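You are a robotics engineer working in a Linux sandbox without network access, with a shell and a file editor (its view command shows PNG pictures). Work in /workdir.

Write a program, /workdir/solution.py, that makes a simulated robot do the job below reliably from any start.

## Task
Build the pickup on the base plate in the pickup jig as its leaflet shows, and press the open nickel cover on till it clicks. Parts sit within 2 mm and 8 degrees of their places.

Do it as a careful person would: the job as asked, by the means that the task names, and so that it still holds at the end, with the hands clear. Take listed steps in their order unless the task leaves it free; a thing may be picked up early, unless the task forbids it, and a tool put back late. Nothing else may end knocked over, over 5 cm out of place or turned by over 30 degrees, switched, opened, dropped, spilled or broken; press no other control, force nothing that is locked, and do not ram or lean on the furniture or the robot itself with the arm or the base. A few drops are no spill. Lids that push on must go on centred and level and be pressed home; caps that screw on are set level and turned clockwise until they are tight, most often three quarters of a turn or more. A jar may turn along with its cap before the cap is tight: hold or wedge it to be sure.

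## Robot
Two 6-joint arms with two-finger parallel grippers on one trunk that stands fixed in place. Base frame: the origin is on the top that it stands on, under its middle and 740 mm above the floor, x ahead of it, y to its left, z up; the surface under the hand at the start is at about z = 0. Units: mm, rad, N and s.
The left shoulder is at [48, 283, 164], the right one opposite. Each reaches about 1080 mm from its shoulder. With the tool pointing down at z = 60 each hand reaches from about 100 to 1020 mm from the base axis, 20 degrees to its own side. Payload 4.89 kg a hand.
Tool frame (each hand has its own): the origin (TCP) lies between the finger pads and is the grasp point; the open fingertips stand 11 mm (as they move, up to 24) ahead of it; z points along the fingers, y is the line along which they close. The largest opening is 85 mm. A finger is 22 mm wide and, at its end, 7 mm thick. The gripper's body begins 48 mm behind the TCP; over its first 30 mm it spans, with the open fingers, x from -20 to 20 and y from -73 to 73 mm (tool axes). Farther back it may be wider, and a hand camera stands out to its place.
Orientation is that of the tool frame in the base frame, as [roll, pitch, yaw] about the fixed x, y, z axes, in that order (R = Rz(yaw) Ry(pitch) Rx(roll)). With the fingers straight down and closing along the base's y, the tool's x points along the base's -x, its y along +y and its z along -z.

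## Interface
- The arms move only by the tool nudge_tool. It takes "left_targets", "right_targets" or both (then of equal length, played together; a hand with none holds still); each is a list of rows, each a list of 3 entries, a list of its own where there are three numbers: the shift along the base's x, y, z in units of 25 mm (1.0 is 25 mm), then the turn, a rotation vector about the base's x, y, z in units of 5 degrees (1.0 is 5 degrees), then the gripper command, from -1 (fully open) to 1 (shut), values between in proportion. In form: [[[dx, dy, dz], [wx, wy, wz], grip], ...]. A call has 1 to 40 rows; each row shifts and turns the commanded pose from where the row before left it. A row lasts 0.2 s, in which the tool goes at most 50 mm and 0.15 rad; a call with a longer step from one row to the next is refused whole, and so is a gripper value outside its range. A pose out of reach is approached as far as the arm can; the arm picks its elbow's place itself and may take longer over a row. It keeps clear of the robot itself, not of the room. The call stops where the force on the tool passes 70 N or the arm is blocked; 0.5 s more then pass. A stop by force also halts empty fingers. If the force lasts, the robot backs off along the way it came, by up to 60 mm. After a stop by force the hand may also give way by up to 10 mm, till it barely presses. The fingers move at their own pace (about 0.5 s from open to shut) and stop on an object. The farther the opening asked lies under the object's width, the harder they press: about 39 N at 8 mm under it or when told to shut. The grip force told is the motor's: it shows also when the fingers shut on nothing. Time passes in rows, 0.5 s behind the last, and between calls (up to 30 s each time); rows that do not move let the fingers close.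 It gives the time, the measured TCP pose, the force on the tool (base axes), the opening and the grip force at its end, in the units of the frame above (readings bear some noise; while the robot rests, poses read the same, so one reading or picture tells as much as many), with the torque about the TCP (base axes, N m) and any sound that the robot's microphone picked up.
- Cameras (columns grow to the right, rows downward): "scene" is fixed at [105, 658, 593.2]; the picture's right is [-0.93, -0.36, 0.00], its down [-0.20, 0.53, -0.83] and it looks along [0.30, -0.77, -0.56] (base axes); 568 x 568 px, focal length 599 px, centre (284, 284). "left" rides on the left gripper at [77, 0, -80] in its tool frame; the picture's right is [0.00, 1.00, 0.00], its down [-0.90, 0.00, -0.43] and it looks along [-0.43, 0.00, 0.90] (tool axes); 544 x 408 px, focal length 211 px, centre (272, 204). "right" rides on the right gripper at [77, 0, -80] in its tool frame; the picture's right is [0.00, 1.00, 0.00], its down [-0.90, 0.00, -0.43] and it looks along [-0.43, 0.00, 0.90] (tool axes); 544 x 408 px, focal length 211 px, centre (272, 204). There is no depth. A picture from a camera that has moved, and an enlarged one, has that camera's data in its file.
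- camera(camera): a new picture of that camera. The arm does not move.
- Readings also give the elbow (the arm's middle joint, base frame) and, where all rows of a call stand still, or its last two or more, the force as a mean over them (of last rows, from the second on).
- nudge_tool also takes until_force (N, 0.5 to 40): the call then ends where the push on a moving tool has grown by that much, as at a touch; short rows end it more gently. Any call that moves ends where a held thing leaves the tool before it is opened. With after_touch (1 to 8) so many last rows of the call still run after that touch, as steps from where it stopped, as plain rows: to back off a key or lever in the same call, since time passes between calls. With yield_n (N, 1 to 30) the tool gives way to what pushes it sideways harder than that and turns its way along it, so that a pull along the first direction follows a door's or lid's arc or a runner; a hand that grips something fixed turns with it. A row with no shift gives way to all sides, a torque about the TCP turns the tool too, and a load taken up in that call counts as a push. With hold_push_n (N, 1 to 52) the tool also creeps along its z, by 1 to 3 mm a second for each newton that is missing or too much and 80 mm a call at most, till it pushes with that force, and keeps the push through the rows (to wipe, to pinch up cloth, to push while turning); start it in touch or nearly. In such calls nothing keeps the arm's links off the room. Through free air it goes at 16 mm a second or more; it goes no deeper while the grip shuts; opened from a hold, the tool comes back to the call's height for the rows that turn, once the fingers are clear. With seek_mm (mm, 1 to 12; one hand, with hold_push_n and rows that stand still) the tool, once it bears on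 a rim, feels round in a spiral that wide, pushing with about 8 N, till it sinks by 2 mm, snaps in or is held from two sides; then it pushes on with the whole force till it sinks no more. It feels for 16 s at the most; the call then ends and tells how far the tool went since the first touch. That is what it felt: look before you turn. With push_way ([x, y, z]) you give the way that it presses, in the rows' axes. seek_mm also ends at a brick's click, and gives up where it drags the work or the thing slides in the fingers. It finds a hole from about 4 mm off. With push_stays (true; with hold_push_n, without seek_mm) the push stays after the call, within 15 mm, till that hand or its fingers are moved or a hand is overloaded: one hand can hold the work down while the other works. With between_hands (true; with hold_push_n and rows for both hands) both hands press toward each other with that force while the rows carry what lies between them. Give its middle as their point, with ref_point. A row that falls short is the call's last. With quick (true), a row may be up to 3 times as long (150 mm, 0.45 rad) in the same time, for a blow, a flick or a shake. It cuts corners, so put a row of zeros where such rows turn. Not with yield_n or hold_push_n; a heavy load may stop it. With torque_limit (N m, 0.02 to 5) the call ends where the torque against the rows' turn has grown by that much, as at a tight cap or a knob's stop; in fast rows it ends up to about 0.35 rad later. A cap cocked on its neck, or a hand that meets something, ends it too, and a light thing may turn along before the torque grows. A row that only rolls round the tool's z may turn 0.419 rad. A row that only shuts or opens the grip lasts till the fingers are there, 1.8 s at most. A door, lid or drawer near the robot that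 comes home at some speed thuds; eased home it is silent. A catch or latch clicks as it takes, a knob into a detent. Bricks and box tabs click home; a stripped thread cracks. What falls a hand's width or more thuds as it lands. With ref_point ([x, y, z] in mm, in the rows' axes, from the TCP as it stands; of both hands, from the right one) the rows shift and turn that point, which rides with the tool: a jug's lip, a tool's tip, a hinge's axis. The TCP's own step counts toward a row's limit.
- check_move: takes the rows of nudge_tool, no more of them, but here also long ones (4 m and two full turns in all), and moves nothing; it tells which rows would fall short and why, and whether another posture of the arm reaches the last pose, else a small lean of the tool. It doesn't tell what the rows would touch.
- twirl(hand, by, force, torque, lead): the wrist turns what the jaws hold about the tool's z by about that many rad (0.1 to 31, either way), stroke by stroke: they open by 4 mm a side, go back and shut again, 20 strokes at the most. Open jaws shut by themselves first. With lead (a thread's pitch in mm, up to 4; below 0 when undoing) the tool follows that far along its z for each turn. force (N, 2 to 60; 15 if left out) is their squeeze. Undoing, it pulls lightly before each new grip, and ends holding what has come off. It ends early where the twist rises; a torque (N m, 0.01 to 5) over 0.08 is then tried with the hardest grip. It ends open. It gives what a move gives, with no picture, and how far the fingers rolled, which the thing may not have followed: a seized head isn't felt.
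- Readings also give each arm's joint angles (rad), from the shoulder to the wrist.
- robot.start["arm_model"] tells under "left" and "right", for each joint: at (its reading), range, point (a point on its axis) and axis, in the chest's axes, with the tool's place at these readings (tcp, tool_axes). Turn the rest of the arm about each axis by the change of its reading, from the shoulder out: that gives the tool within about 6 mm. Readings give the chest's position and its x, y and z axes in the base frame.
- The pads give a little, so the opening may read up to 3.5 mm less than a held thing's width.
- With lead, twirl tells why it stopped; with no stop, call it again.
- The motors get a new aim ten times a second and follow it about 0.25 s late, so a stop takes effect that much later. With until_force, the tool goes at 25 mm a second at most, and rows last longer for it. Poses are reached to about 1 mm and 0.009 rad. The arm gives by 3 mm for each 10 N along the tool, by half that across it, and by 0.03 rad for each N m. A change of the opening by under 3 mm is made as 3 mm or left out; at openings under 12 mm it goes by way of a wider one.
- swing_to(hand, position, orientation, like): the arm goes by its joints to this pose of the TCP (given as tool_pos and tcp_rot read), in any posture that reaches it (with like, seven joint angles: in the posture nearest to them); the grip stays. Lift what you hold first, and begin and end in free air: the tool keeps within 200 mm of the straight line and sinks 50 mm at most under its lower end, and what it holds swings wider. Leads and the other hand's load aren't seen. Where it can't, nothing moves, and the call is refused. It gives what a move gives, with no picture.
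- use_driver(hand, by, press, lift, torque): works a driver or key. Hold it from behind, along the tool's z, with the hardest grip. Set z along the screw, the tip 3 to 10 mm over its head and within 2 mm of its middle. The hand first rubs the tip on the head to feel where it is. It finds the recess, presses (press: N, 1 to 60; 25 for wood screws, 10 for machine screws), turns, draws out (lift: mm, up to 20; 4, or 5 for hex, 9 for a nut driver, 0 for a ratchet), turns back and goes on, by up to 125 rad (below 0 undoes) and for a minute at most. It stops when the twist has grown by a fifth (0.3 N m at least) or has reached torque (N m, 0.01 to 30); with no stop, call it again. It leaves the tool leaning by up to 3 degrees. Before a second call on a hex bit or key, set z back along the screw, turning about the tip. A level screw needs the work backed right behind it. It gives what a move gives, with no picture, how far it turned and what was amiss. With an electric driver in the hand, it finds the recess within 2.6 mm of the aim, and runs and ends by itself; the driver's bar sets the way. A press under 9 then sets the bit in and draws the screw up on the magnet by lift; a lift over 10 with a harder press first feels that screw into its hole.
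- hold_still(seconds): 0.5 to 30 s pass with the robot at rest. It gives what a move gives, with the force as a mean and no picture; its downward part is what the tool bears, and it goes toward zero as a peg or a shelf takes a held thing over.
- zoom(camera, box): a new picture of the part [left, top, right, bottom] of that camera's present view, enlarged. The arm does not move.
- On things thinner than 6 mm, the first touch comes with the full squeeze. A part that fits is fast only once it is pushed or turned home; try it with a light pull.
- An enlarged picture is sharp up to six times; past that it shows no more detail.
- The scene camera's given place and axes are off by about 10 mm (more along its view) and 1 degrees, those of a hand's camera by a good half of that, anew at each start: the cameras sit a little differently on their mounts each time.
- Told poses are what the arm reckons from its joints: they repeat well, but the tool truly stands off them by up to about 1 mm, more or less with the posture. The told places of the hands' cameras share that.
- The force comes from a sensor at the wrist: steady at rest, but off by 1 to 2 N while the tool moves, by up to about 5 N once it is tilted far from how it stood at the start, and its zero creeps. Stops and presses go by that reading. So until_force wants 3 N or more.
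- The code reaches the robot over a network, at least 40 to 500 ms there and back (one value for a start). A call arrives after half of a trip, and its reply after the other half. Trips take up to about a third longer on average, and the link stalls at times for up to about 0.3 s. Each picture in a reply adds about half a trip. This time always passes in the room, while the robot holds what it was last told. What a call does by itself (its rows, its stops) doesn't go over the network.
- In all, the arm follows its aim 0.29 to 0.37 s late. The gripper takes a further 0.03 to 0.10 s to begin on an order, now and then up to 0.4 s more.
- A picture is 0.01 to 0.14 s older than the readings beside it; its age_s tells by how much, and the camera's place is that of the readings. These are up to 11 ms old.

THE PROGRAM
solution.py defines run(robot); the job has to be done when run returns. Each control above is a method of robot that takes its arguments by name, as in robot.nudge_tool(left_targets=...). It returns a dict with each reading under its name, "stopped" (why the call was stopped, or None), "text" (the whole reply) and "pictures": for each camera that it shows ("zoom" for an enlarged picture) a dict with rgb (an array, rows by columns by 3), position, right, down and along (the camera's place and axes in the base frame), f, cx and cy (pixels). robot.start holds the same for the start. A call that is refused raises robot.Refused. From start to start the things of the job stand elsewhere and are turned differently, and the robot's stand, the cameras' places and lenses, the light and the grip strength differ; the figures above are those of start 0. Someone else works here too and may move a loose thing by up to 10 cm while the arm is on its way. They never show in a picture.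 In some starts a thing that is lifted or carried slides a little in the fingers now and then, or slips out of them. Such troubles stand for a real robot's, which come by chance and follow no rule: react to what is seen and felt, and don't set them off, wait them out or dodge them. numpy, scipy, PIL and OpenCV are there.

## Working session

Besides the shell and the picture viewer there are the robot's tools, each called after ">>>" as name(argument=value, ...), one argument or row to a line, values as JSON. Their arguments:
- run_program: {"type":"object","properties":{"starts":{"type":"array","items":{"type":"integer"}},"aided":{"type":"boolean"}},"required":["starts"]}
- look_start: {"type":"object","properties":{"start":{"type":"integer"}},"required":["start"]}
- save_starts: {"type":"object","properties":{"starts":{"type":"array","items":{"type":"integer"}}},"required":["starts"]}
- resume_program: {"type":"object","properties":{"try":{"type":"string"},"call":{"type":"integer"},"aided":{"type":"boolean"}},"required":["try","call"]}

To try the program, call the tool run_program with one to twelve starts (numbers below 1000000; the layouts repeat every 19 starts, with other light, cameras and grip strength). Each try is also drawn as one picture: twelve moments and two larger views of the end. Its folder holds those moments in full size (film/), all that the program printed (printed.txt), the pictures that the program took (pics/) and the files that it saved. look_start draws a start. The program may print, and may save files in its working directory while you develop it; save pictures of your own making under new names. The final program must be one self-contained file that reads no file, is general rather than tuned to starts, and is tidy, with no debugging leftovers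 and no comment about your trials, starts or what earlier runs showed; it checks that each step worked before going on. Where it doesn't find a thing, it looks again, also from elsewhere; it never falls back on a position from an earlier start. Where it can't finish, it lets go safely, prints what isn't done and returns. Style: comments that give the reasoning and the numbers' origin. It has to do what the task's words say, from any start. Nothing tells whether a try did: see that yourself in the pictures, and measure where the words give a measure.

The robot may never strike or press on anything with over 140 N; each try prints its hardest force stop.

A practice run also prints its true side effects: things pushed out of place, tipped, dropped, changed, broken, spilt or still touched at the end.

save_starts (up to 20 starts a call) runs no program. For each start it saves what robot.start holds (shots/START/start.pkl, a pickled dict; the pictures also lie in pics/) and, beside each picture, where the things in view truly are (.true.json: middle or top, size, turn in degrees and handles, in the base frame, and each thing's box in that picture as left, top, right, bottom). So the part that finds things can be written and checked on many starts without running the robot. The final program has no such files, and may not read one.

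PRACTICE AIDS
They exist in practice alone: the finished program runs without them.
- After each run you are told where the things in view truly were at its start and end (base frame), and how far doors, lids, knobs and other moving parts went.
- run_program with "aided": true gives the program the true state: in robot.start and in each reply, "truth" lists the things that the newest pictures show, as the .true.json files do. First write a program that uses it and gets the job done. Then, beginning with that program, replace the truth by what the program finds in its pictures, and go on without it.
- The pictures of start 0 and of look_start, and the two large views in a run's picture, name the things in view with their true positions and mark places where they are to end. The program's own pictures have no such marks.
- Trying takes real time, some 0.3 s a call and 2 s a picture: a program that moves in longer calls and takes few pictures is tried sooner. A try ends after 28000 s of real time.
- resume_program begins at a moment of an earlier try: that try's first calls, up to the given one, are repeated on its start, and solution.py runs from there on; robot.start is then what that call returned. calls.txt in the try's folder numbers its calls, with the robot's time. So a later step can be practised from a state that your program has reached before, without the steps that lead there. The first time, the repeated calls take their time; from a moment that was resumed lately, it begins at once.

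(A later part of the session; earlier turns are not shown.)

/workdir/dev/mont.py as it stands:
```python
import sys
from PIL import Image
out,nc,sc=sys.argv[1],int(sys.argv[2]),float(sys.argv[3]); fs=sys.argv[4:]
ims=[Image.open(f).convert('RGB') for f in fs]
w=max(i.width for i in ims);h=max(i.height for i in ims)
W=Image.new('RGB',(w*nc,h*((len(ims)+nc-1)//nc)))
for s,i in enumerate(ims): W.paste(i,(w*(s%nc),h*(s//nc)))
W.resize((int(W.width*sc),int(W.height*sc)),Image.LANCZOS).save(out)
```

>>> run_program(
  starts=[218,219,220,221,222,223,224,225,226,227,228,229],
)

```text
start 218: the program ran to its end; ended at 710 s after 530 calls; force stops 0; side effects: none; picture: runs/087_start218/film.png
truly, at the start (base frame, mm): bar magnet middle [270.0, 200.0, 16.0], turned -90.0 degrees; maple spacer middle [228.0, 200.0, 16.0], turned -90.0 degrees; maple spacer middle [312.0, 200.0, 16.0], turned -90.0 degrees; cream slug coil middle [97.0, 78.0, 6.0], turned 132.0 degrees; black screw coil middle [392.0, 205.0, 6.0], turned 176.0 degrees; pole slug middle [433.0, -7.0, 7.0], turned -136.0 degrees; pole slug middle [449.0, 222.0, 7.0], turned -137.0 degrees; open nickel cover middle [293.0, 310.0, 9.0], turned -8.0 degrees; pickup leaflet middle [579.0, 50.0, 133.0], turned -90.0 degrees; tuner leaflet middle [579.0, 660.0, 133.0], turned -90.0 degrees; white bone nut middle [415.0, 525.0, 5.0], turned -90.0 degrees; cracked bridge middle [305.0, -300.0, 8.0], turned -90.0 degrees; pickup base plate middle [291.0, 37.0, 24.0], turned -90.0 degrees; brass thumb screw middle [270.0, -397.0, 62.0], turned -90.0 degrees; ukulele tuner middle [269.0, 468.0, 21.0], turned -90.0 degrees
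truly, at the end (base frame, mm): bar magnet middle [285.0, 51.0, 28.0], turned 90.0 degrees; maple spacer middle [298.0, 51.0, 28.0], turned -90.0 degrees; maple spacer middle [273.0, 51.0, 28.0], turned -90.0 degrees; cream slug coil middle [276.0, 51.0, 35.0], turned 91.0 degrees; black screw coil middle [294.0, 52.0, 35.0], turned 90.0 degrees; pole slug middle [276.0, 46.0, 38.0], turned -132.0 degrees; pole slug middle [276.0, 76.0, 38.0], turned 173.0 degrees; pole slug middle [276.0, 26.0, 38.0], turned -115.0 degrees; pole slug middle [276.0, 66.0, 38.0], turned -133.0 degrees; pole slug middle [275.0, 56.0, 38.0], turned 162.0 degrees; pole slug middle [277.0, 36.0, 38.0], turned -158.0 degrees; open nickel cover middle [286.0, 51.0, 35.0], turned -89.0 degrees; pickup base plate middle [291.0, 38.0, 24.0], turned -90.0 degrees; pickup leaflet middle [579.0, 50.0, 133.0], turned -90.0 degrees; ukulele tuner middle [269.0, 368.0, 21.0], turned -90.0 degrees; tuner nut middle [200.0, 368.0, 3.0], turned -90.0 degrees

start 219: the program ran to its end; ended at 822 s after 594 calls; force stops 0; side effects: none; picture: runs/087_start219/film.png
truly, at the start (base frame, mm): bar magnet middle [307.0, 144.0, 16.0], turned -84.0 degrees; maple spacer middle [278.0, 150.0, 16.0], turned -90.0 degrees; maple spacer middle [362.0, 150.0, 16.0], turned -90.0 degrees; cream slug coil middle [251.0, 2.0, 6.0], turned 109.0 degrees; black screw coil middle [460.0, 198.0, 6.0], turned 129.0 degrees; pole slug middle [430.0, -20.0, 7.0], turned -137.0 degrees; pole slug middle [489.0, -116.0, 7.0], turned 123.0 degrees; open nickel cover middle [170.0, -212.0, 9.0], turned -35.0 degrees; brass tuner washer middle [400.0, 340.0, 15.0], turned -90.0 degrees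; pickup leaflet middle [613.0, -21.0, 133.0], turned -90.0 degrees; brass tuner washer middle [400.0, 380.0, 15.0], turned -90.0 degrees; brass tuner washer middle [400.0, 420.0, 15.0], turned -90.0 degrees; ukulele tuner middle [319.0, 318.0, 21.0], turned -90.0 degrees; ukulele tuner middle [319.0, 368.0, 21.0], turned -90.0 degrees; brass tuner washer middle [400.0, 460.0, 15.0], turned -90.0 degrees; white bone nut middle [465.0, 475.0, 5.0], turned -90.0 degrees
truly, at the end (base frame, mm): bar magnet middle [336.0, -1.0, 28.0], turned 90.0 degrees; maple spacer middle [323.0, -1.0, 28.0], turned 90.0 degrees; maple spacer middle [348.0, -1.0, 28.0], turned -90.0 degrees; cream slug coil middle [327.0, -1.0, 35.0], turned 90.0 degrees; black screw coil middle [345.0, -1.0, 35.0], turned 90.0 degrees; pole slug middle [327.0, 14.0, 38.0], turned -155.0 degrees; pole slug middle [326.0, 24.0, 38.0], turned 100.0 degrees; pole slug middle [326.0, -26.0, 38.0], turned -129.0 degrees; pole slug middle [327.0, 4.0, 38.0], turned 123.0 degrees; pole slug middle [326.0, -17.0, 38.0], turned 90.0 degrees; pole slug middle [327.0, -6.0, 38.0], turned 15.0 degrees; open nickel cover middle [336.0, -1.0, 35.0], turned -90.0 degrees; pickup base plate middle [341.0, -14.0, 24.0], turned -90.0 degrees; pickup leaflet middle [613.0, -21.0, 133.0], turned -90.0 degrees; ukulele tuner middle [319.0, 318.0, 21.0], turned -90.0 degrees; tuner nut middle [250.0, 318.0, 3.0], turned -90.0 degrees

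start 220: the program ran to its end; ended at 883 s after 559 calls; force stops 0; side effects: none; picture: runs/087_start220/film.png
truly, at the start (base frame, mm): bar magnet middle [313.0, 156.0, 16.0], turned -87.0 degrees; maple spacer middle [278.0, 150.0, 16.0], turned -90.0 degrees; maple spacer middle [362.0, 150.0, 16.0], turned -90.0 degrees; cream slug coil middle [503.0, 1.0, 6.0], turned 92.0 degrees; black screw coil middle [214.0, -184.0, 6.0], turned -157.0 degrees; pole slug middle [454.0, -200.0, 7.0], turned 57.0 degrees; pole slug middle [397.0, -135.0, 7.0], turned 82.0 degrees; pole slug middle [405.0, -69.0, 7.0], turned -49.0 degrees; open nickel cover middle [234.0, 20.0, 9.0], turned 80.0 degrees; brass tuner washer middle [400.0, 340.0, 15.0], turned -90.0 degrees; pickup leaflet middle [629.0, 0.0, 133.0], turned -90.0 degrees; brass tuner washer middle [400.0, 380.0, 15.0], turned -90.0 degrees; brass tuner washer middle [400.0, 420.0, 15.0], turned -90.0 degrees; ukulele tuner middle [319.0, 318.0, 21.0], turned -90.0 degrees; ukulele tuner middle [319.0, 368.0, 21.0], turned -90.0 degrees; cracked bridge middle [355.0, -350.0, 8.0], turned -90.0 degrees
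truly, at the end (base frame, mm): bar magnet middle [336.0, -1.0, 28.0], turned -90.0 degrees; maple spacer middle [347.0, -1.0, 28.0], turned -91.0 degrees; maple spacer middle [322.0, -1.0, 28.0], turned -90.0 degrees; cream slug coil middle [326.0, -1.0, 35.0], turned 90.0 degrees; black screw coil middle [344.0, -1.0, 35.0], turned -90.0 degrees; pole slug middle [326.0, -16.0, 38.0], turned 80.0 degrees; pole slug middle [326.0, -26.0, 38.0], turned 79.0 degrees; pole slug middle [326.0, -6.0, 38.0], turned -72.0 degrees; pole slug middle [326.0, 14.0, 38.0], turned -18.0 degrees; pole slug middle [326.0, 24.0, 38.0], turned 128.0 degrees; pole slug middle [326.0, 4.0, 38.0], turned -35.0 degrees; open nickel cover middle [335.0, -1.0, 35.0], turned 90.0 degrees; pickup base plate middle [341.0, -14.0, 24.0], turned -90.0 degrees; pickup leaflet middle [629.0, 0.0, 133.0], turned -90.0 degrees; ukulele tuner middle [319.0, 318.0, 21.0], turned -90.0 degrees; tuner nut middle [250.0, 318.0, 3.0], turned -90.0 degrees

start 221: the program ran to its end; ended at 739 s after 507 calls; force stops 0; side effects: none; picture: runs/087_start221/film.png
truly, at the start (base frame, mm): bar magnet middle [312.0, 141.0, 16.0], turned -90.0 degrees; maple spacer middle [278.0, 150.0, 16.0], turned -90.0 degrees; maple spacer middle [341.0, 150.0, 16.0], turned -88.0 degrees; cream slug coil middle [230.0, 173.0, 6.0], turned 78.0 degrees; black screw coil middle [184.0, 65.0, 6.0], turned 148.0 degrees; pole slug middle [505.0, -160.0, 7.0], turned -142.0 degrees; open nickel cover middle [447.0, 182.0, 9.0], turned 115.0 degrees; pickup leaflet middle [629.0, 0.0, 133.0], turned -90.0 degrees; brass tuner washer middle [400.0, 340.0, 15.0], turned -90.0 degrees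; brass tuner washer middle [400.0, 380.0, 15.0], turned -90.0 degrees; white bone nut middle [465.0, 475.0, 5.0], turned -90.0 degrees; brass tuner washer middle [400.0, 420.0, 15.0], turned -90.0 degrees; resonator leaflet middle [629.0, -600.0, 133.0], turned -90.0 degrees; tuner leaflet middle [629.0, 610.0, 133.0], turned -90.0 degrees; brass tuner washer middle [400.0, 460.0, 15.0], turned -90.0 degrees; cracked bridge middle [355.0, -350.0, 8.0], turned -90.0 degrees
truly, at the end (base frame, mm): bar magnet middle [335.0, 0.0, 28.0], turned -90.0 degrees; maple spacer middle [321.0, 0.0, 28.0], turned 89.0 degrees; maple spacer middle [347.0, 0.0, 28.0], turned -90.0 degrees; cream slug coil middle [326.0, 0.0, 35.0], turned 90.0 degrees; black screw coil middle [344.0, 0.0, 35.0], turned 91.0 degrees; pole slug middle [325.0, 5.0, 38.0], turned -26.0 degrees; pole slug middle [325.0, 14.0, 38.0], turned -27.0 degrees; pole slug middle [326.0, -26.0, 38.0], turned 64.0 degrees; pole slug middle [326.0, -16.0, 38.0], turned -12.0 degrees; pole slug middle [325.0, 24.0, 38.0], turned 98.0 degrees; pole slug middle [326.0, -6.0, 38.0], turned -136.0 degrees; open nickel cover middle [334.0, 0.0, 35.0], turned 89.0 degrees; pickup base plate middle [340.0, -13.0, 24.0], turned -90.0 degrees; pickup leaflet middle [629.0, 0.0, 133.0], turned -90.0 degrees; ukulele tuner middle [319.0, 318.0, 21.0], turned -90.0 degrees; tuner nut middle [250.0, 318.0, 3.0], turned -90.0 degrees

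start 222: the program ran to its end; ended at 731 s after 541 calls; force stops 0; side effects: none; picture: runs/087_start222/film.png
truly, at the start (base frame, mm): bar magnet middle [310.0, 42.0, 16.0], turned -94.0 degrees; maple spacer middle [278.0, 50.0, 16.0], turned -90.0 degrees; maple spacer middle [362.0, 50.0, 16.0], turned -90.0 degrees; cream slug coil middle [440.0, -26.0, 6.0], turned -123.0 degrees; black screw coil middle [199.0, -197.0, 6.0], turned 85.0 degrees; pole slug middle [429.0, 97.0, 7.0], turned -114.0 degrees; pole slug middle [493.0, 53.0, 7.0], turned -53.0 degrees; open nickel cover middle [436.0, -266.0, 9.0], turned 98.0 degrees; pickup leaflet middle [629.0, -100.0, 133.0], turned -90.0 degrees; brass tuner washer middle [400.0, 280.0, 15.0], turned -90.0 degrees; brass tuner washer middle [400.0, 240.0, 15.0], turned -90.0 degrees; brass tuner washer middle [400.0, 320.0, 15.0], turned -90.0 degrees; brass tuner washer middle [400.0, 360.0, 15.0], turned -90.0 degrees; white bone nut middle [465.0, 375.0, 5.0], turned -90.0 degrees; tuner leaflet middle [629.0, 510.0, 133.0], turned -90.0 degrees; ukulele tuner middle [319.0, 268.0, 21.0], turned -90.0 degrees
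truly, at the end (base frame, mm): bar magnet middle [336.0, -102.0, 28.0], turned 90.0 degrees; maple spacer middle [323.0, -101.0, 28.0], turned 90.0 degrees; maple spacer middle [348.0, -101.0, 28.0], turned 90.0 degrees; cream slug coil middle [326.0, -101.0, 35.0], turned -90.0 degrees; black screw coil middle [344.0, -101.0, 35.0], turned 90.0 degrees; pole slug middle [326.0, -117.0, 38.0], turned -180.0 degrees; pole slug middle [326.0, -96.0, 38.0], turned -113.0 degrees; pole slug middle [326.0, -127.0, 38.0], turned 98.0 degrees; pole slug middle [326.0, -76.0, 38.0], turned 45.0 degrees; pole slug middle [326.0, -106.0, 38.0], turned -52.0 degrees; pole slug middle [326.0, -87.0, 38.0], turned 11.0 degrees; open nickel cover middle [335.0, -101.0, 35.0], turned 90.0 degrees; pickup base plate middle [341.0, -114.0, 24.0], turned -90.0 degrees; pickup leaflet middle [629.0, -100.0, 133.0], turned -90.0 degrees; ukulele tuner middle [319.0, 218.0, 21.0], turned -90.0 degrees; brass tuner washer middle [400.0, 240.0, 15.0], turned -90.0 degrees

start 223: the program ran to its end; ended at 1040 s after 621 calls; force stops 0; side effects: none; picture: runs/087_start223/film.png
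truly, at the start (base frame, mm): bar magnet middle [313.0, 152.0, 16.0], turned -79.0 degrees; maple spacer middle [278.0, 150.0, 16.0], turned -90.0 degrees; maple spacer middle [362.0, 150.0, 16.0], turned -90.0 degrees; cream slug coil middle [251.0, -110.0, 6.0], turned 62.0 degrees; black screw coil middle [185.0, 97.0, 6.0], turned -173.0 degrees; pole slug middle [435.0, 58.0, 7.0], turned 112.0 degrees; pole slug middle [403.0, -213.0, 7.0], turned -160.0 degrees; open nickel cover middle [473.0, -242.0, 9.0], turned -76.0 degrees; pickup leaflet middle [613.0, 88.0, 133.0], turned -85.0 degrees; resonator leaflet middle [629.0, -600.0, 133.0], turned -90.0 degrees; brass thumb screw middle [320.0, -447.0, 62.0], turned -90.0 degrees; brass tuner washer middle [400.0, 340.0, 15.0], turned -90.0 degrees; pickup base plate middle [341.0, -13.0, 24.0], turned -90.0 degrees; cracked bridge middle [355.0, -350.0, 8.0], turned -90.0 degrees; brass tuner washer middle [400.0, 380.0, 15.0], turned -90.0 degrees; cover plate middle [320.0, -520.0, 66.0], turned -90.0 degrees
truly, at the end (base frame, mm): bar magnet middle [335.0, 0.0, 28.0], turned -90.0 degrees; maple spacer middle [323.0, -1.0, 28.0], turned 90.0 degrees; maple spacer middle [348.0, -1.0, 28.0], turned -90.0 degrees; cream slug coil middle [326.0, -1.0, 35.0], turned 90.0 degrees; black screw coil middle [345.0, -1.0, 35.0], turned -90.0 degrees; pole slug middle [326.0, -26.0, 38.0], turned 133.0 degrees; pole slug middle [327.0, 14.0, 38.0], turned -106.0 degrees; pole slug middle [326.0, -6.0, 38.0], turned 78.0 degrees; pole slug middle [326.0, 4.0, 38.0], turned 109.0 degrees; pole slug middle [327.0, -16.0, 38.0], turned -144.0 degrees; pole slug middle [326.0, 24.0, 38.0], turned 16.0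 degrees; open nickel cover middle [336.0, -1.0, 35.0], turned -90.0 degrees; pickup base plate middle [341.0, -14.0, 24.0], turned -90.0 degrees; pickup leaflet middle [613.0, 88.0, 133.0], turned -85.0 degrees; ukulele tuner middle [319.0, 318.0, 21.0], turned -90.0 degrees; tuner nut middle [250.0, 318.0, 3.0], turned -90.0 degrees

start 224: the program ran to its end; ended at 777 s after 502 calls; force stops 0; side effects: none; picture: runs/087_start224/film.png
truly, at the start (base frame, mm): bar magnet middle [322.0, 155.0, 16.0], turned -90.0 degrees; maple spacer middle [278.0, 150.0, 16.0], turned -90.0 degrees; maple spacer middle [362.0, 150.0, 16.0], turned -90.0 degrees; cream slug coil middle [405.0, 27.0, 6.0], turned -83.0 degrees; black screw coil middle [328.0, -263.0, 6.0], turned 146.0 degrees; pole slug middle [390.0, -80.0, 7.0], turned 90.0 degrees; pole slug middle [259.0, -114.0, 7.0], turned -82.0 degrees; pole slug middle [269.0, -76.0, 7.0], turned -82.0 degrees; pole slug middle [391.0, -154.0, 7.0], turned 27.0 degrees; pole slug middle [275.0, 34.0, 7.0], turned 26.0 degrees; pole slug middle [233.0, 62.0, 7.0], turned 19.0 degrees; open nickel cover middle [449.0, -63.0, 9.0], turned 41.0 degrees; pickup leaflet middle [624.0, -86.0, 133.0], turned -91.0 degrees; brass tuner washer middle [400.0, 340.0, 15.0], turned -90.0 degrees; brass tuner washer middle [400.0, 380.0, 15.0], turned -90.0 degrees; ukulele tuner middle [319.0, 318.0, 21.0], turned -90.0 degrees
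truly, at the end (base frame, mm): bar magnet middle [336.0, 0.0, 28.0], turned 90.0 degrees; maple spacer middle [323.0, -1.0, 28.0], turned 89.0 degrees; maple spacer middle [348.0, 0.0, 28.0], turned -90.0 degrees; cream slug coil middle [326.0, 0.0, 35.0], turned -90.0 degrees; black screw coil middle [345.0, 0.0, 35.0], turned 90.0 degrees; pole slug middle [326.0, 5.0, 38.0], turned 90.0 degrees; pole slug middle [326.0, -24.0, 38.0], turned -78.0 degrees; pole slug middle [326.0, 15.0, 38.0], turned -100.0 degrees; pole slug middle [326.0, -15.0, 38.0], turned 8.0 degrees; pole slug middle [326.0, -5.0, 38.0], turned -168.0 degrees; pole slug middle [326.0, 25.0, 38.0], turned -11.0 degrees; open nickel cover middle [335.0, 0.0, 35.0], turned 90.0 degrees; pickup base plate middle [341.0, -13.0, 24.0], turned -90.0 degrees; pickup leaflet middle [624.0, -86.0, 133.0], turned -91.0 degrees; ukulele tuner middle [319.0, 318.0, 21.0], turned -90.0 degrees; tuner nut middle [250.0, 318.0, 3.0], turned -90.0 degrees

start 225: the program ran to its end; ended at 753 s after 556 calls; force stops 0; side effects: none; picture: runs/087_start225/film.png
truly, at the start (base frame, mm): bar magnet middle [322.0, 155.0, 16.0], turned -86.0 degrees; maple spacer middle [278.0, 150.0, 16.0], turned -90.0 degrees; maple spacer middle [362.0, 150.0, 16.0], turned -90.0 degrees; cream slug coil middle [233.0, 83.0, 6.0], turned 91.0 degrees; black screw coil middle [216.0, -101.0, 6.0], turned 44.0 degrees; open nickel cover middle [438.0, 58.0, 9.0], turned 171.0 degrees; pickup leaflet middle [629.0, 0.0, 133.0], turned -90.0 degrees; brass tuner washer middle [400.0, 340.0, 15.0], turned -90.0 degrees; brass tuner washer middle [400.0, 380.0, 15.0], turned -90.0 degrees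; brass tuner washer middle [400.0, 420.0, 15.0], turned -90.0 degrees; white bone nut middle [465.0, 475.0, 5.0], turned -90.0 degrees; brass tuner washer middle [400.0, 460.0, 15.0], turned -90.0 degrees; pickup base plate middle [341.0, -13.0, 24.0], turned -90.0 degrees; tuner leaflet middle [629.0, 610.0, 133.0], turned -90.0 degrees; ukulele tuner middle [319.0, 318.0, 21.0], turned -90.0 degrees; ukulele tuner middle [319.0, 368.0, 21.0], turned -90.0 degrees
truly, at the end (base frame, mm): bar magnet middle [336.0, -1.0, 28.0], turned -90.0 degrees; maple spacer middle [322.0, 0.0, 28.0], turned 89.0 degrees; maple spacer middle [348.0, 0.0, 28.0], turned -90.0 degrees; cream slug coil middle [327.0, -1.0, 35.0], turned 90.0 degrees; black screw coil middle [345.0, -1.0, 35.0], turned 90.0 degrees; pole slug middle [327.0, -6.0, 38.0], turned -16.0 degrees; pole slug middle [327.0, 4.0, 38.0], turned 172.0 degrees; pole slug middle [327.0, 14.0, 38.0], turned 7.0 degrees; pole slug middle [327.0, -25.0, 38.0], turned -97.0 degrees; pole slug middle [327.0, 24.0, 38.0], turned 75.0 degrees; pole slug middle [327.0, -16.0, 38.0], turned -140.0 degrees; open nickel cover middle [335.0, -1.0, 35.0], turned 90.0 degrees; pickup base plate middle [341.0, -14.0, 24.0], turned -90.0 degrees; pickup leaflet middle [629.0, 0.0, 133.0], turned -90.0 degrees; ukulele tuner middle [319.0, 318.0, 21.0], turned -90.0 degrees; tuner nut middle [250.0, 318.0, 3.0], turned -90.0 degrees

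start 226: the program ran to its end; ended at 699 s after 493 calls; force stops 0; side effects: none; picture: runs/087_start226/film.png
truly, at the start (base frame, mm): bar magnet middle [260.0, 104.0, 16.0], turned -90.0 degrees; maple spacer middle [229.0, 100.0, 16.0], turned -89.0 degrees; maple spacer middle [312.0, 100.0, 16.0], turned -90.0 degrees; cream slug coil middle [382.0, 25.0, 6.0], turned 91.0 degrees; black screw coil middle [397.0, -122.0, 6.0], turned -66.0 degrees; pole slug middle [410.0, -57.0, 7.0], turned -130.0 degrees; pole slug middle [419.0, -35.0, 7.0], turned 166.0 degrees; open nickel cover middle [144.0, 23.0, 9.0], turned 62.0 degrees; pickup leaflet middle [568.0, -47.0, 133.0], turned -88.0 degrees; brass tuner washer middle [350.0, 290.0, 15.0], turned -90.0 degrees; brass tuner washer middle [350.0, 330.0, 15.0], turned -90.0 degrees; white bone nut middle [415.0, 425.0, 5.0], turned -90.0 degrees; brass tuner washer middle [350.0, 370.0, 15.0], turned -90.0 degrees; tuner leaflet middle [579.0, 560.0, 133.0], turned -90.0 degrees; ukulele tuner middle [269.0, 268.0, 21.0], turned -90.0 degrees; ukulele tuner middle [269.0, 318.0, 21.0], turned -90.0 degrees
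truly, at the end (base frame, mm): bar magnet middle [285.0, -52.0, 28.0], turned -90.0 degrees; maple spacer middle [297.0, -51.0, 28.0], turned -90.0 degrees; maple spacer middle [272.0, -51.0, 28.0], turned 92.0 degrees; cream slug coil middle [276.0, -51.0, 35.0], turned 90.0 degrees; black screw coil middle [294.0, -51.0, 35.0], turned -90.0 degrees; pole slug middle [276.0, -76.0, 38.0], turned -135.0 degrees; pole slug middle [276.0, -26.0, 38.0], turned -141.0 degrees; pole slug middle [276.0, -35.0, 38.0], turned -170.0 degrees; pole slug middle [276.0, -66.0, 38.0], turned -112.0 degrees; pole slug middle [276.0, -56.0, 38.0], turned 166.0 degrees; pole slug middle [276.0, -46.0, 38.0], turned -13.0 degrees; open nickel cover middle [284.0, -51.0, 35.0], turned 90.0 degrees; pickup base plate middle [291.0, -64.0, 24.0], turned -90.0 degrees; pickup leaflet middle [568.0, -47.0, 133.0], turned -88.0 degrees; ukulele tuner middle [269.0, 268.0, 21.0], turned -90.0 degrees; tuner nut middle [200.0, 268.0, 3.0], turned -90.0 degrees

start 227: the program ran to its end; ended at 736 s after 516 calls; force stops 0; side effects: none; picture: runs/087_start227/film.png
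truly, at the start (base frame, mm): bar magnet middle [327.0, 47.0, 16.0], turned -79.0 degrees; maple spacer middle [279.0, 52.0, 16.0], turned -89.0 degrees; maple spacer middle [362.0, 50.0, 16.0], turned -90.0 degrees; cream slug coil middle [478.0, -16.0, 6.0], turned -151.0 degrees; black screw coil middle [241.0, -98.0, 6.0], turned 21.0 degrees; pole slug middle [406.0, -78.0, 7.0], turned 116.0 degrees; pole slug middle [419.0, -103.0, 7.0], turned 160.0 degrees; pole slug middle [400.0, -23.0, 7.0], turned -73.0 degrees; pole slug middle [400.0, -211.0, 7.0], turned -148.0 degrees; open nickel cover middle [488.0, -145.0, 9.0], turned -78.0 degrees; pickup leaflet middle [629.0, -100.0, 133.0], turned -90.0 degrees; brass tuner washer middle [400.0, 240.0, 15.0], turned -90.0 degrees; brass tuner washer middle [400.0, 280.0, 15.0], turned -90.0 degrees; resonator leaflet middle [629.0, -700.0, 133.0], turned -90.0 degrees; brass tuner washer middle [400.0, 320.0, 15.0], turned -90.0 degrees; ukulele tuner middle [319.0, 218.0, 21.0], turned -90.0 degrees
truly, at the end (base frame, mm): bar magnet middle [336.0, -101.0, 28.0], turned -90.0 degrees; maple spacer middle [348.0, -101.0, 28.0], turned -90.0 degrees; maple spacer middle [323.0, -101.0, 28.0], turned -90.0 degrees; cream slug coil middle [327.0, -101.0, 35.0], turned -90.0 degrees; black screw coil middle [345.0, -101.0, 35.0], turned 90.0 degrees; pole slug middle [327.0, -116.0, 38.0], turned 111.0 degrees; pole slug middle [326.0, -106.0, 38.0], turned 161.0 degrees; pole slug middle [327.0, -86.0, 38.0], turned -58.0 degrees; pole slug middle [327.0, -96.0, 38.0], turned 9.0 degrees; pole slug middle [326.0, -76.0, 38.0], turned 105.0 degrees; pole slug middle [327.0, -126.0, 38.0], turned -147.0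 degrees; open nickel cover middle [336.0, -101.0, 35.0], turned -90.0 degrees; pickup base plate middle [341.0, -114.0, 24.0], turned -90.0 degrees; pickup leaflet middle [629.0, -100.0, 133.0], turned -90.0 degrees; ukulele tuner middle [319.0, 218.0, 21.0], turned -90.0 degrees; brass tuner washer middle [400.0, 240.0, 15.0], turned -90.0 degrees

start 228: the program ran to its end; ended at 791 s after 581 calls; force stops 0; side effects: none; picture: runs/087_start228/film.png
truly, at the start (base frame, mm): bar magnet middle [306.0, 158.0, 16.0], turned -92.0 degrees; maple spacer middle [278.0, 150.0, 16.0], turned -90.0 degrees; maple spacer middle [362.0, 150.0, 16.0], turned -90.0 degrees; cream slug coil middle [454.0, -200.0, 6.0], turned -1.0 degrees; black screw coil middle [205.0, -15.0, 6.0], turned -102.0 degrees; pole slug middle [307.0, 235.0, 7.0], turned 97.0 degrees; open nickel cover middle [457.0, -32.0, 9.0], turned 16.0 degrees; pickup leaflet middle [629.0, 0.0, 133.0], turned -90.0 degrees; cracked bridge middle [355.0, -350.0, 8.0], turned -90.0 degrees; brass tuner washer middle [400.0, 340.0, 15.0], turned -90.0 degrees; pickup base plate middle [341.0, -13.0, 24.0], turned -90.0 degrees; brass thumb screw middle [320.0, -447.0, 62.0], turned -90.0 degrees; brass tuner washer middle [400.0, 380.0, 15.0], turned -90.0 degrees; brass tuner washer middle [400.0, 420.0, 15.0], turned -90.0 degrees; ukulele tuner middle [319.0, 318.0, 21.0], turned -90.0 degrees; ukulele tuner middle [319.0, 368.0, 21.0], turned -90.0 degrees
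truly, at the end (base frame, mm): bar magnet middle [335.0, 0.0, 28.0], turned 90.0 degrees; maple spacer middle [322.0, -1.0, 28.0], turned 90.0 degrees; maple spacer middle [347.0, -1.0, 28.0], turned -90.0 degrees; cream slug coil middle [326.0, -1.0, 35.0], turned -90.0 degrees; black screw coil middle [344.0, -1.0, 35.0], turned -90.0 degrees; pole slug middle [325.0, -6.0, 38.0], turned -126.0 degrees; pole slug middle [325.0, 14.0, 38.0], turned 99.0 degrees; pole slug middle [325.0, -16.0, 38.0], turned 145.0 degrees; pole slug middle [326.0, 24.0, 38.0], turned 46.0 degrees; pole slug middle [325.0, 4.0, 38.0], turned -156.0 degrees; pole slug middle [326.0, -26.0, 38.0], turned 97.0 degrees; open nickel cover middle [334.0, -1.0, 35.0], turned 90.0 degrees; pickup base plate middle [340.0, -14.0, 24.0], turned -90.0 degrees; pickup leaflet middle [629.0, 0.0, 133.0], turned -90.0 degrees; ukulele tuner middle [319.0, 318.0, 21.0], turned -90.0 degrees; tuner nut middle [250.0, 318.0, 3.0], turned -90.0 degrees

start 229: the program ran to its end; ended at 1079 s after 647 calls; force stops 0; side effects: none; picture: runs/087_start229/film.png
truly, at the start (base frame, mm): bar magnet middle [329.0, 648.0, 16.0], turned -97.0 degrees; maple spacer middle [278.0, 650.0, 16.0], turned -90.0 degrees; maple spacer middle [362.0, 650.0, 16.0], turned -90.0 degrees; cream slug coil middle [296.0, 742.0, 6.0], turned -109.0 degrees; black screw coil middle [236.0, 492.0, 6.0], turned 24.0 degrees; open nickel cover middle [401.0, 746.0, 9.0], turned -169.0 degrees; brass thumb screw middle [320.0, 53.0, 62.0], turned -90.0 degrees; cover plate middle [320.0, -20.0, 66.0], turned -90.0 degrees; tuner nut middle [250.0, 918.0, 3.0], turned -90.0 degrees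; tuner nut middle [250.0, 968.0, 3.0], turned -90.0 degrees; tuner nut middle [250.0, 868.0, 3.0], turned -90.0 degrees; brass thumb screw middle [320.0, -93.0, 62.0], turned -90.0 degrees; ukulele tuner middle [319.0, 918.0, 21.0], turned -90.0 degrees; ukulele tuner middle [319.0, 968.0, 21.0], turned -90.0 degrees; ukulele tuner middle [319.0, 868.0, 21.0], turned -90.0 degrees; tuner nut middle [250.0, 818.0, 3.0], turned -90.0 degrees
truly, at the end (base frame, mm): bar magnet middle [336.0, 501.0, 28.0], turned -90.0 degrees; maple spacer middle [349.0, 501.0, 28.0], turned -90.0 degrees; maple spacer middle [322.0, 501.0, 28.0], turned -91.0 degrees; cream slug coil middle [326.0, 501.0, 35.0], turned -90.0 degrees; black screw coil middle [345.0, 501.0, 35.0], turned 90.0 degrees; pole slug middle [326.0, 505.0, 38.0], turned -157.0 degrees; pole slug middle [326.0, 526.0, 38.0], turned 42.0 degrees; pole slug middle [326.0, 486.0, 38.0], turned 149.0 degrees; pole slug middle [326.0, 516.0, 38.0], turned 172.0 degrees; pole slug middle [326.0, 495.0, 38.0], turned 130.0 degrees; pole slug middle [326.0, 476.0, 38.0], turned 163.0 degrees; open nickel cover middle [336.0, 501.0, 35.0], turned -90.0 degrees; pickup base plate middle [341.0, 488.0, 24.0], turned -90.0 degrees; pickup leaflet middle [621.0, 516.0, 133.0], turned -89.0 degrees; ukulele tuner middle [319.0, 818.0, 21.0], turned -90.0 degrees; tuner nut middle [250.0, 818.0, 3.0], turned -90.0 degrees
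```

```bash
cd /workdir; for d in runs/087_*; do echo "$d printed: $(wc -c < $d/printed.txt) bytes"; done; head -3 dev/nl.py dev/nol.py dev/mont.py; cat dev/nl.py; ls runs/087_start223; head -5 runs/087_start223/calls.txt
```

```text
runs/087_start218 printed: 0 bytes
runs/087_start219 printed: 0 bytes
runs/087_start220 printed: 0 bytes
runs/087_start221 printed: 0 bytes
runs/087_start222 printed: 0 bytes
runs/087_start223 printed: 0 bytes
runs/087_start224 printed: 0 bytes
runs/087_start225 printed: 0 bytes
runs/087_start226 printed: 0 bytes
runs/087_start227 printed: 0 bytes
runs/087_start228 printed: 0 bytes
runs/087_start229 printed: 0 bytes
==> dev/nl.py <==
# nl.py run from to [maxz]: pictures of a run without logger: where each looked
import json,glob,sys,numpy as np
fs=sorted(glob.glob('/workdir/runs/%s/pics/*zoom.json'%sys.argv[1]),key=lambda f:int(f.split('/')[-1].split('_')[0]))

==> dev/nol.py <==
# offline helpers for runs without the logger: N=NoLog(run); N.calibrate(); N.view(n)
exec(open('/workdir/dev/off.py').read()); exec(open('/workdir/dev/job.py').read())
class FakeHand(Hand):

==> dev/mont.py <==
import sys
from PIL import Image
out,nc,sc=sys.argv[1],int(sys.argv[2]),float(sys.argv[3]); fs=sys.argv[4:]
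# nl.py run from to [maxz]: pictures of a run without logger: where each looked
import json,glob,sys,numpy as np
fs=sorted(glob.glob('/workdir/runs/%s/pics/*zoom.json'%sys.argv[1]),key=lambda f:int(f.split('/')[-1].split('_')[0]))
out=[]
for f in fs:
    n=int(f.split('/')[-1].split('_')[0])
    if not int(sys.argv[2])<=n<=int(sys.argv[3]): continue
    m=json.load(open(f)); p=np.array(m['position'])
    if len(sys.argv)>4 and p[2]>float(sys.argv[4]): continue
    d=np.array(m['along'])+np.array(m['right'])*(272-m['cx'])/m['f']+np.array(m['down'])*(204-m['cy'])/m['f']
    q=p+d*(12-p[2])/d[2]
    out.append('%d:z%d(%d,%d)'%(n,p[2],q[0],q[1]))
print(' '.join(out))
calls.txt
film
film.png
pics
printed.txt
solution.py
1 2.6 s nudge_tool
2 5.4 s nudge_tool
3 6.1 s camera
4 7.2 s camera
5 8.4 s zoom
```

View /workdir/runs/087_start223/film.png

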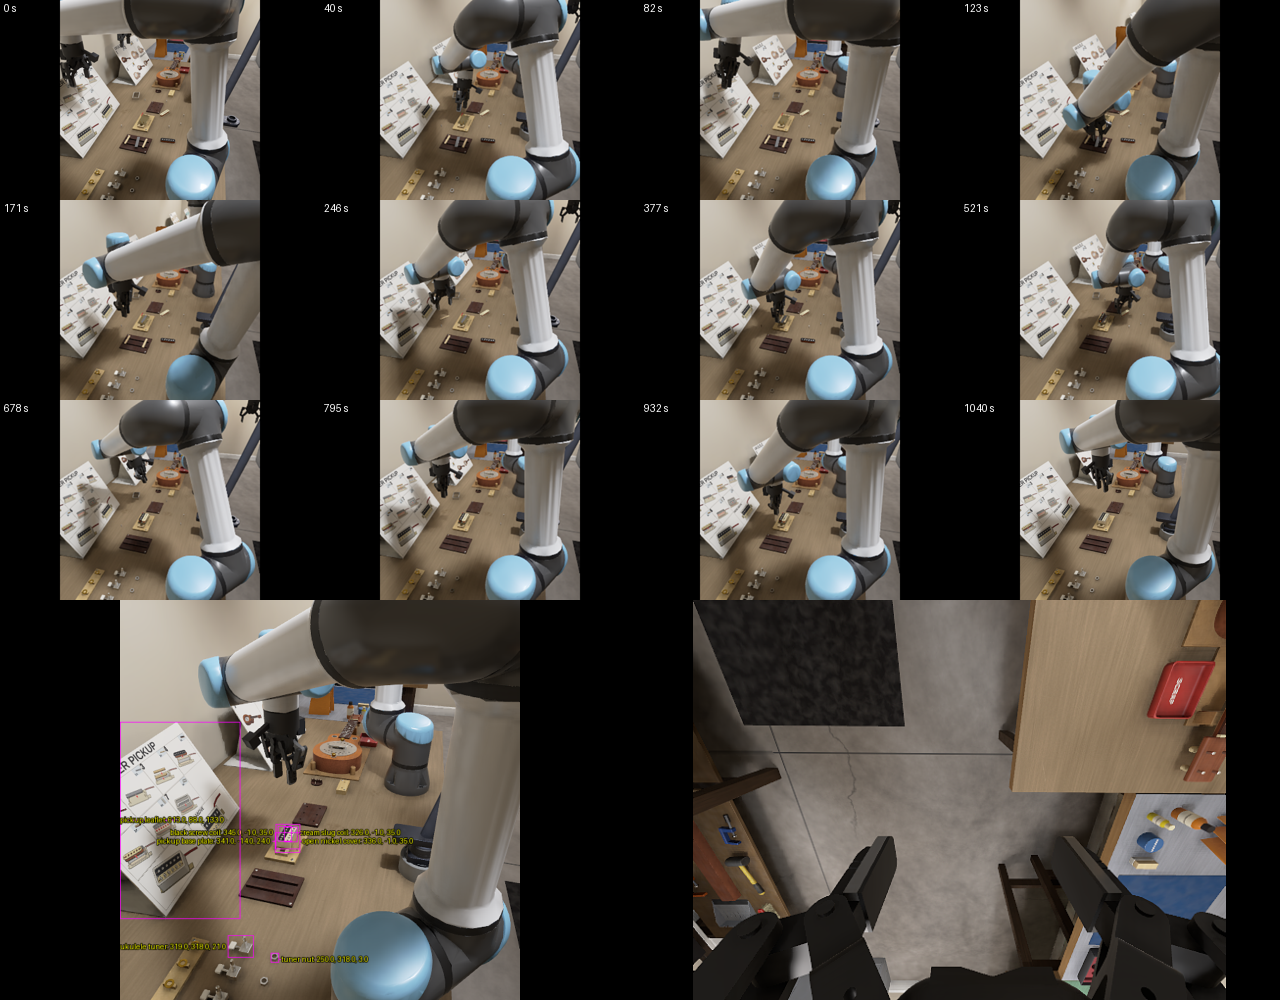

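```bash
cd /workdir && cmp solution.py dev/final_candidate_4.py && echo same && wc -l solution.py && ls runs | tail -15 && ls runs/087_start229 && cat dev/nl.py && head -c 1500 runs/087_start229/calls.txt
```

```text
same
1362 solution.py
085_start322
085_start323
086_start316
087_start218
087_start219
087_start220
087_start221
087_start222
087_start223
087_start224
087_start225
087_start226
087_start227
087_start228
087_start229
calls.txt
film
film.png
pics
printed.txt
solution.py
# nl.py run from to [maxz]: pictures of a run without logger: where each looked
import json,glob,sys,numpy as np
fs=sorted(glob.glob('/workdir/runs/%s/pics/*zoom.json'%sys.argv[1]),key=lambda f:int(f.split('/')[-1].split('_')[0]))
out=[]
for f in fs:
    n=int(f.split('/')[-1].split('_')[0])
    if not int(sys.argv[2])<=n<=int(sys.argv[3]): continue
    m=json.load(open(f)); p=np.array(m['position'])
    if len(sys.argv)>4 and p[2]>float(sys.argv[4]): continue
    d=np.array(m['along'])+np.array(m['right'])*(272-m['cx'])/m['f']+np.array(m['down'])*(204-m['cy'])/m['f']
    q=p+d*(12-p[2])/d[2]
    out.append('%d:z%d(%d,%d)'%(n,p[2],q[0],q[1]))
print(' '.join(out))
1 5.7 s nudge_tool
2 8.3 s nudge_tool
3 8.6 s camera
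4 9.7 s camera
5 10.8 s zoom
6 18.4 s nudge_tool
7 19.6 s nudge_tool
8 22.9 s nudge_tool
9 23.2 s zoom
10 23.8 s check_move
11 25.8 s nudge_tool
12 26.1 s zoom
13 27.0 s check_move
14 28.8 s nudge_tool
15 29.2 s zoom
16 30.0 s check_move
17 31.8 s nudge_tool
18 32.1 s zoom
19 33.0 s check_move
20 35.0 s nudge_tool
21 35.3 s zoom
22 36.2 s check_move
23 38.4 s nudge_tool
24 38.7 s zoom
25 39.6 s check_move
26 42.0 s nudge_tool
27 42.4 s zoom
28 43.2 s check_move
29 46.8 s nudge_tool
30 47.2 s zoom
31 48.0 s check_move
32 54.0 s nudge_tool
33 54.4 s zoom
34 55.2 s check_move
35 58.8 s nudge_tool
36 59.1 s zoom
37 61.3 s nudge_tool
38 61.6 s check_move
39 67.6 s nudge_tool
40 69.2 s nudge_tool
41 69.6 s zoom
42 72.9 s nudge_tool
43 73.2 s zoom
44 75.6 s nudge_tool
45 75.9 s zoom
46 78.3 s nudge_tool
47 78.7 s zoom
48 80.8 s nudge_tool
49 81.1 s zoom
50 83.5 s nudge_tool
51 83.8 s zoom
52 86.2 s nudge_tool
53 86.5 s zoom
54 88.5 s nudge_tool
55 88.9 s zoom
56 91.7 s nudge_tool
57 92.0 s zoom
58 94.4 s nudge_tool
59 94.8 s zoom
60 103.8 s nudge_tool
61 104.2 s zoom
62 106.2 s nudge_tool
63 106.5 s zoom
64 109.7 s check_move
65 110.0 s check_move
66 113.6 s nudge_tool
67 114.8 s nudge_tool
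68 115.2 s zoom
69 118.8 s nudge_tool
70 119.2 s zoom
71 120.8 s nudge_tool
72 123.8 s nudge_tool
73 125.4 s nudge_tool
74 127.2 s nudge_tool
75 129.2 s nudge_tool
76 129.6 s check_move
77 131.4 s nudge_tool
78 131.7 s zoom
79 133.5 s nudge_too
```

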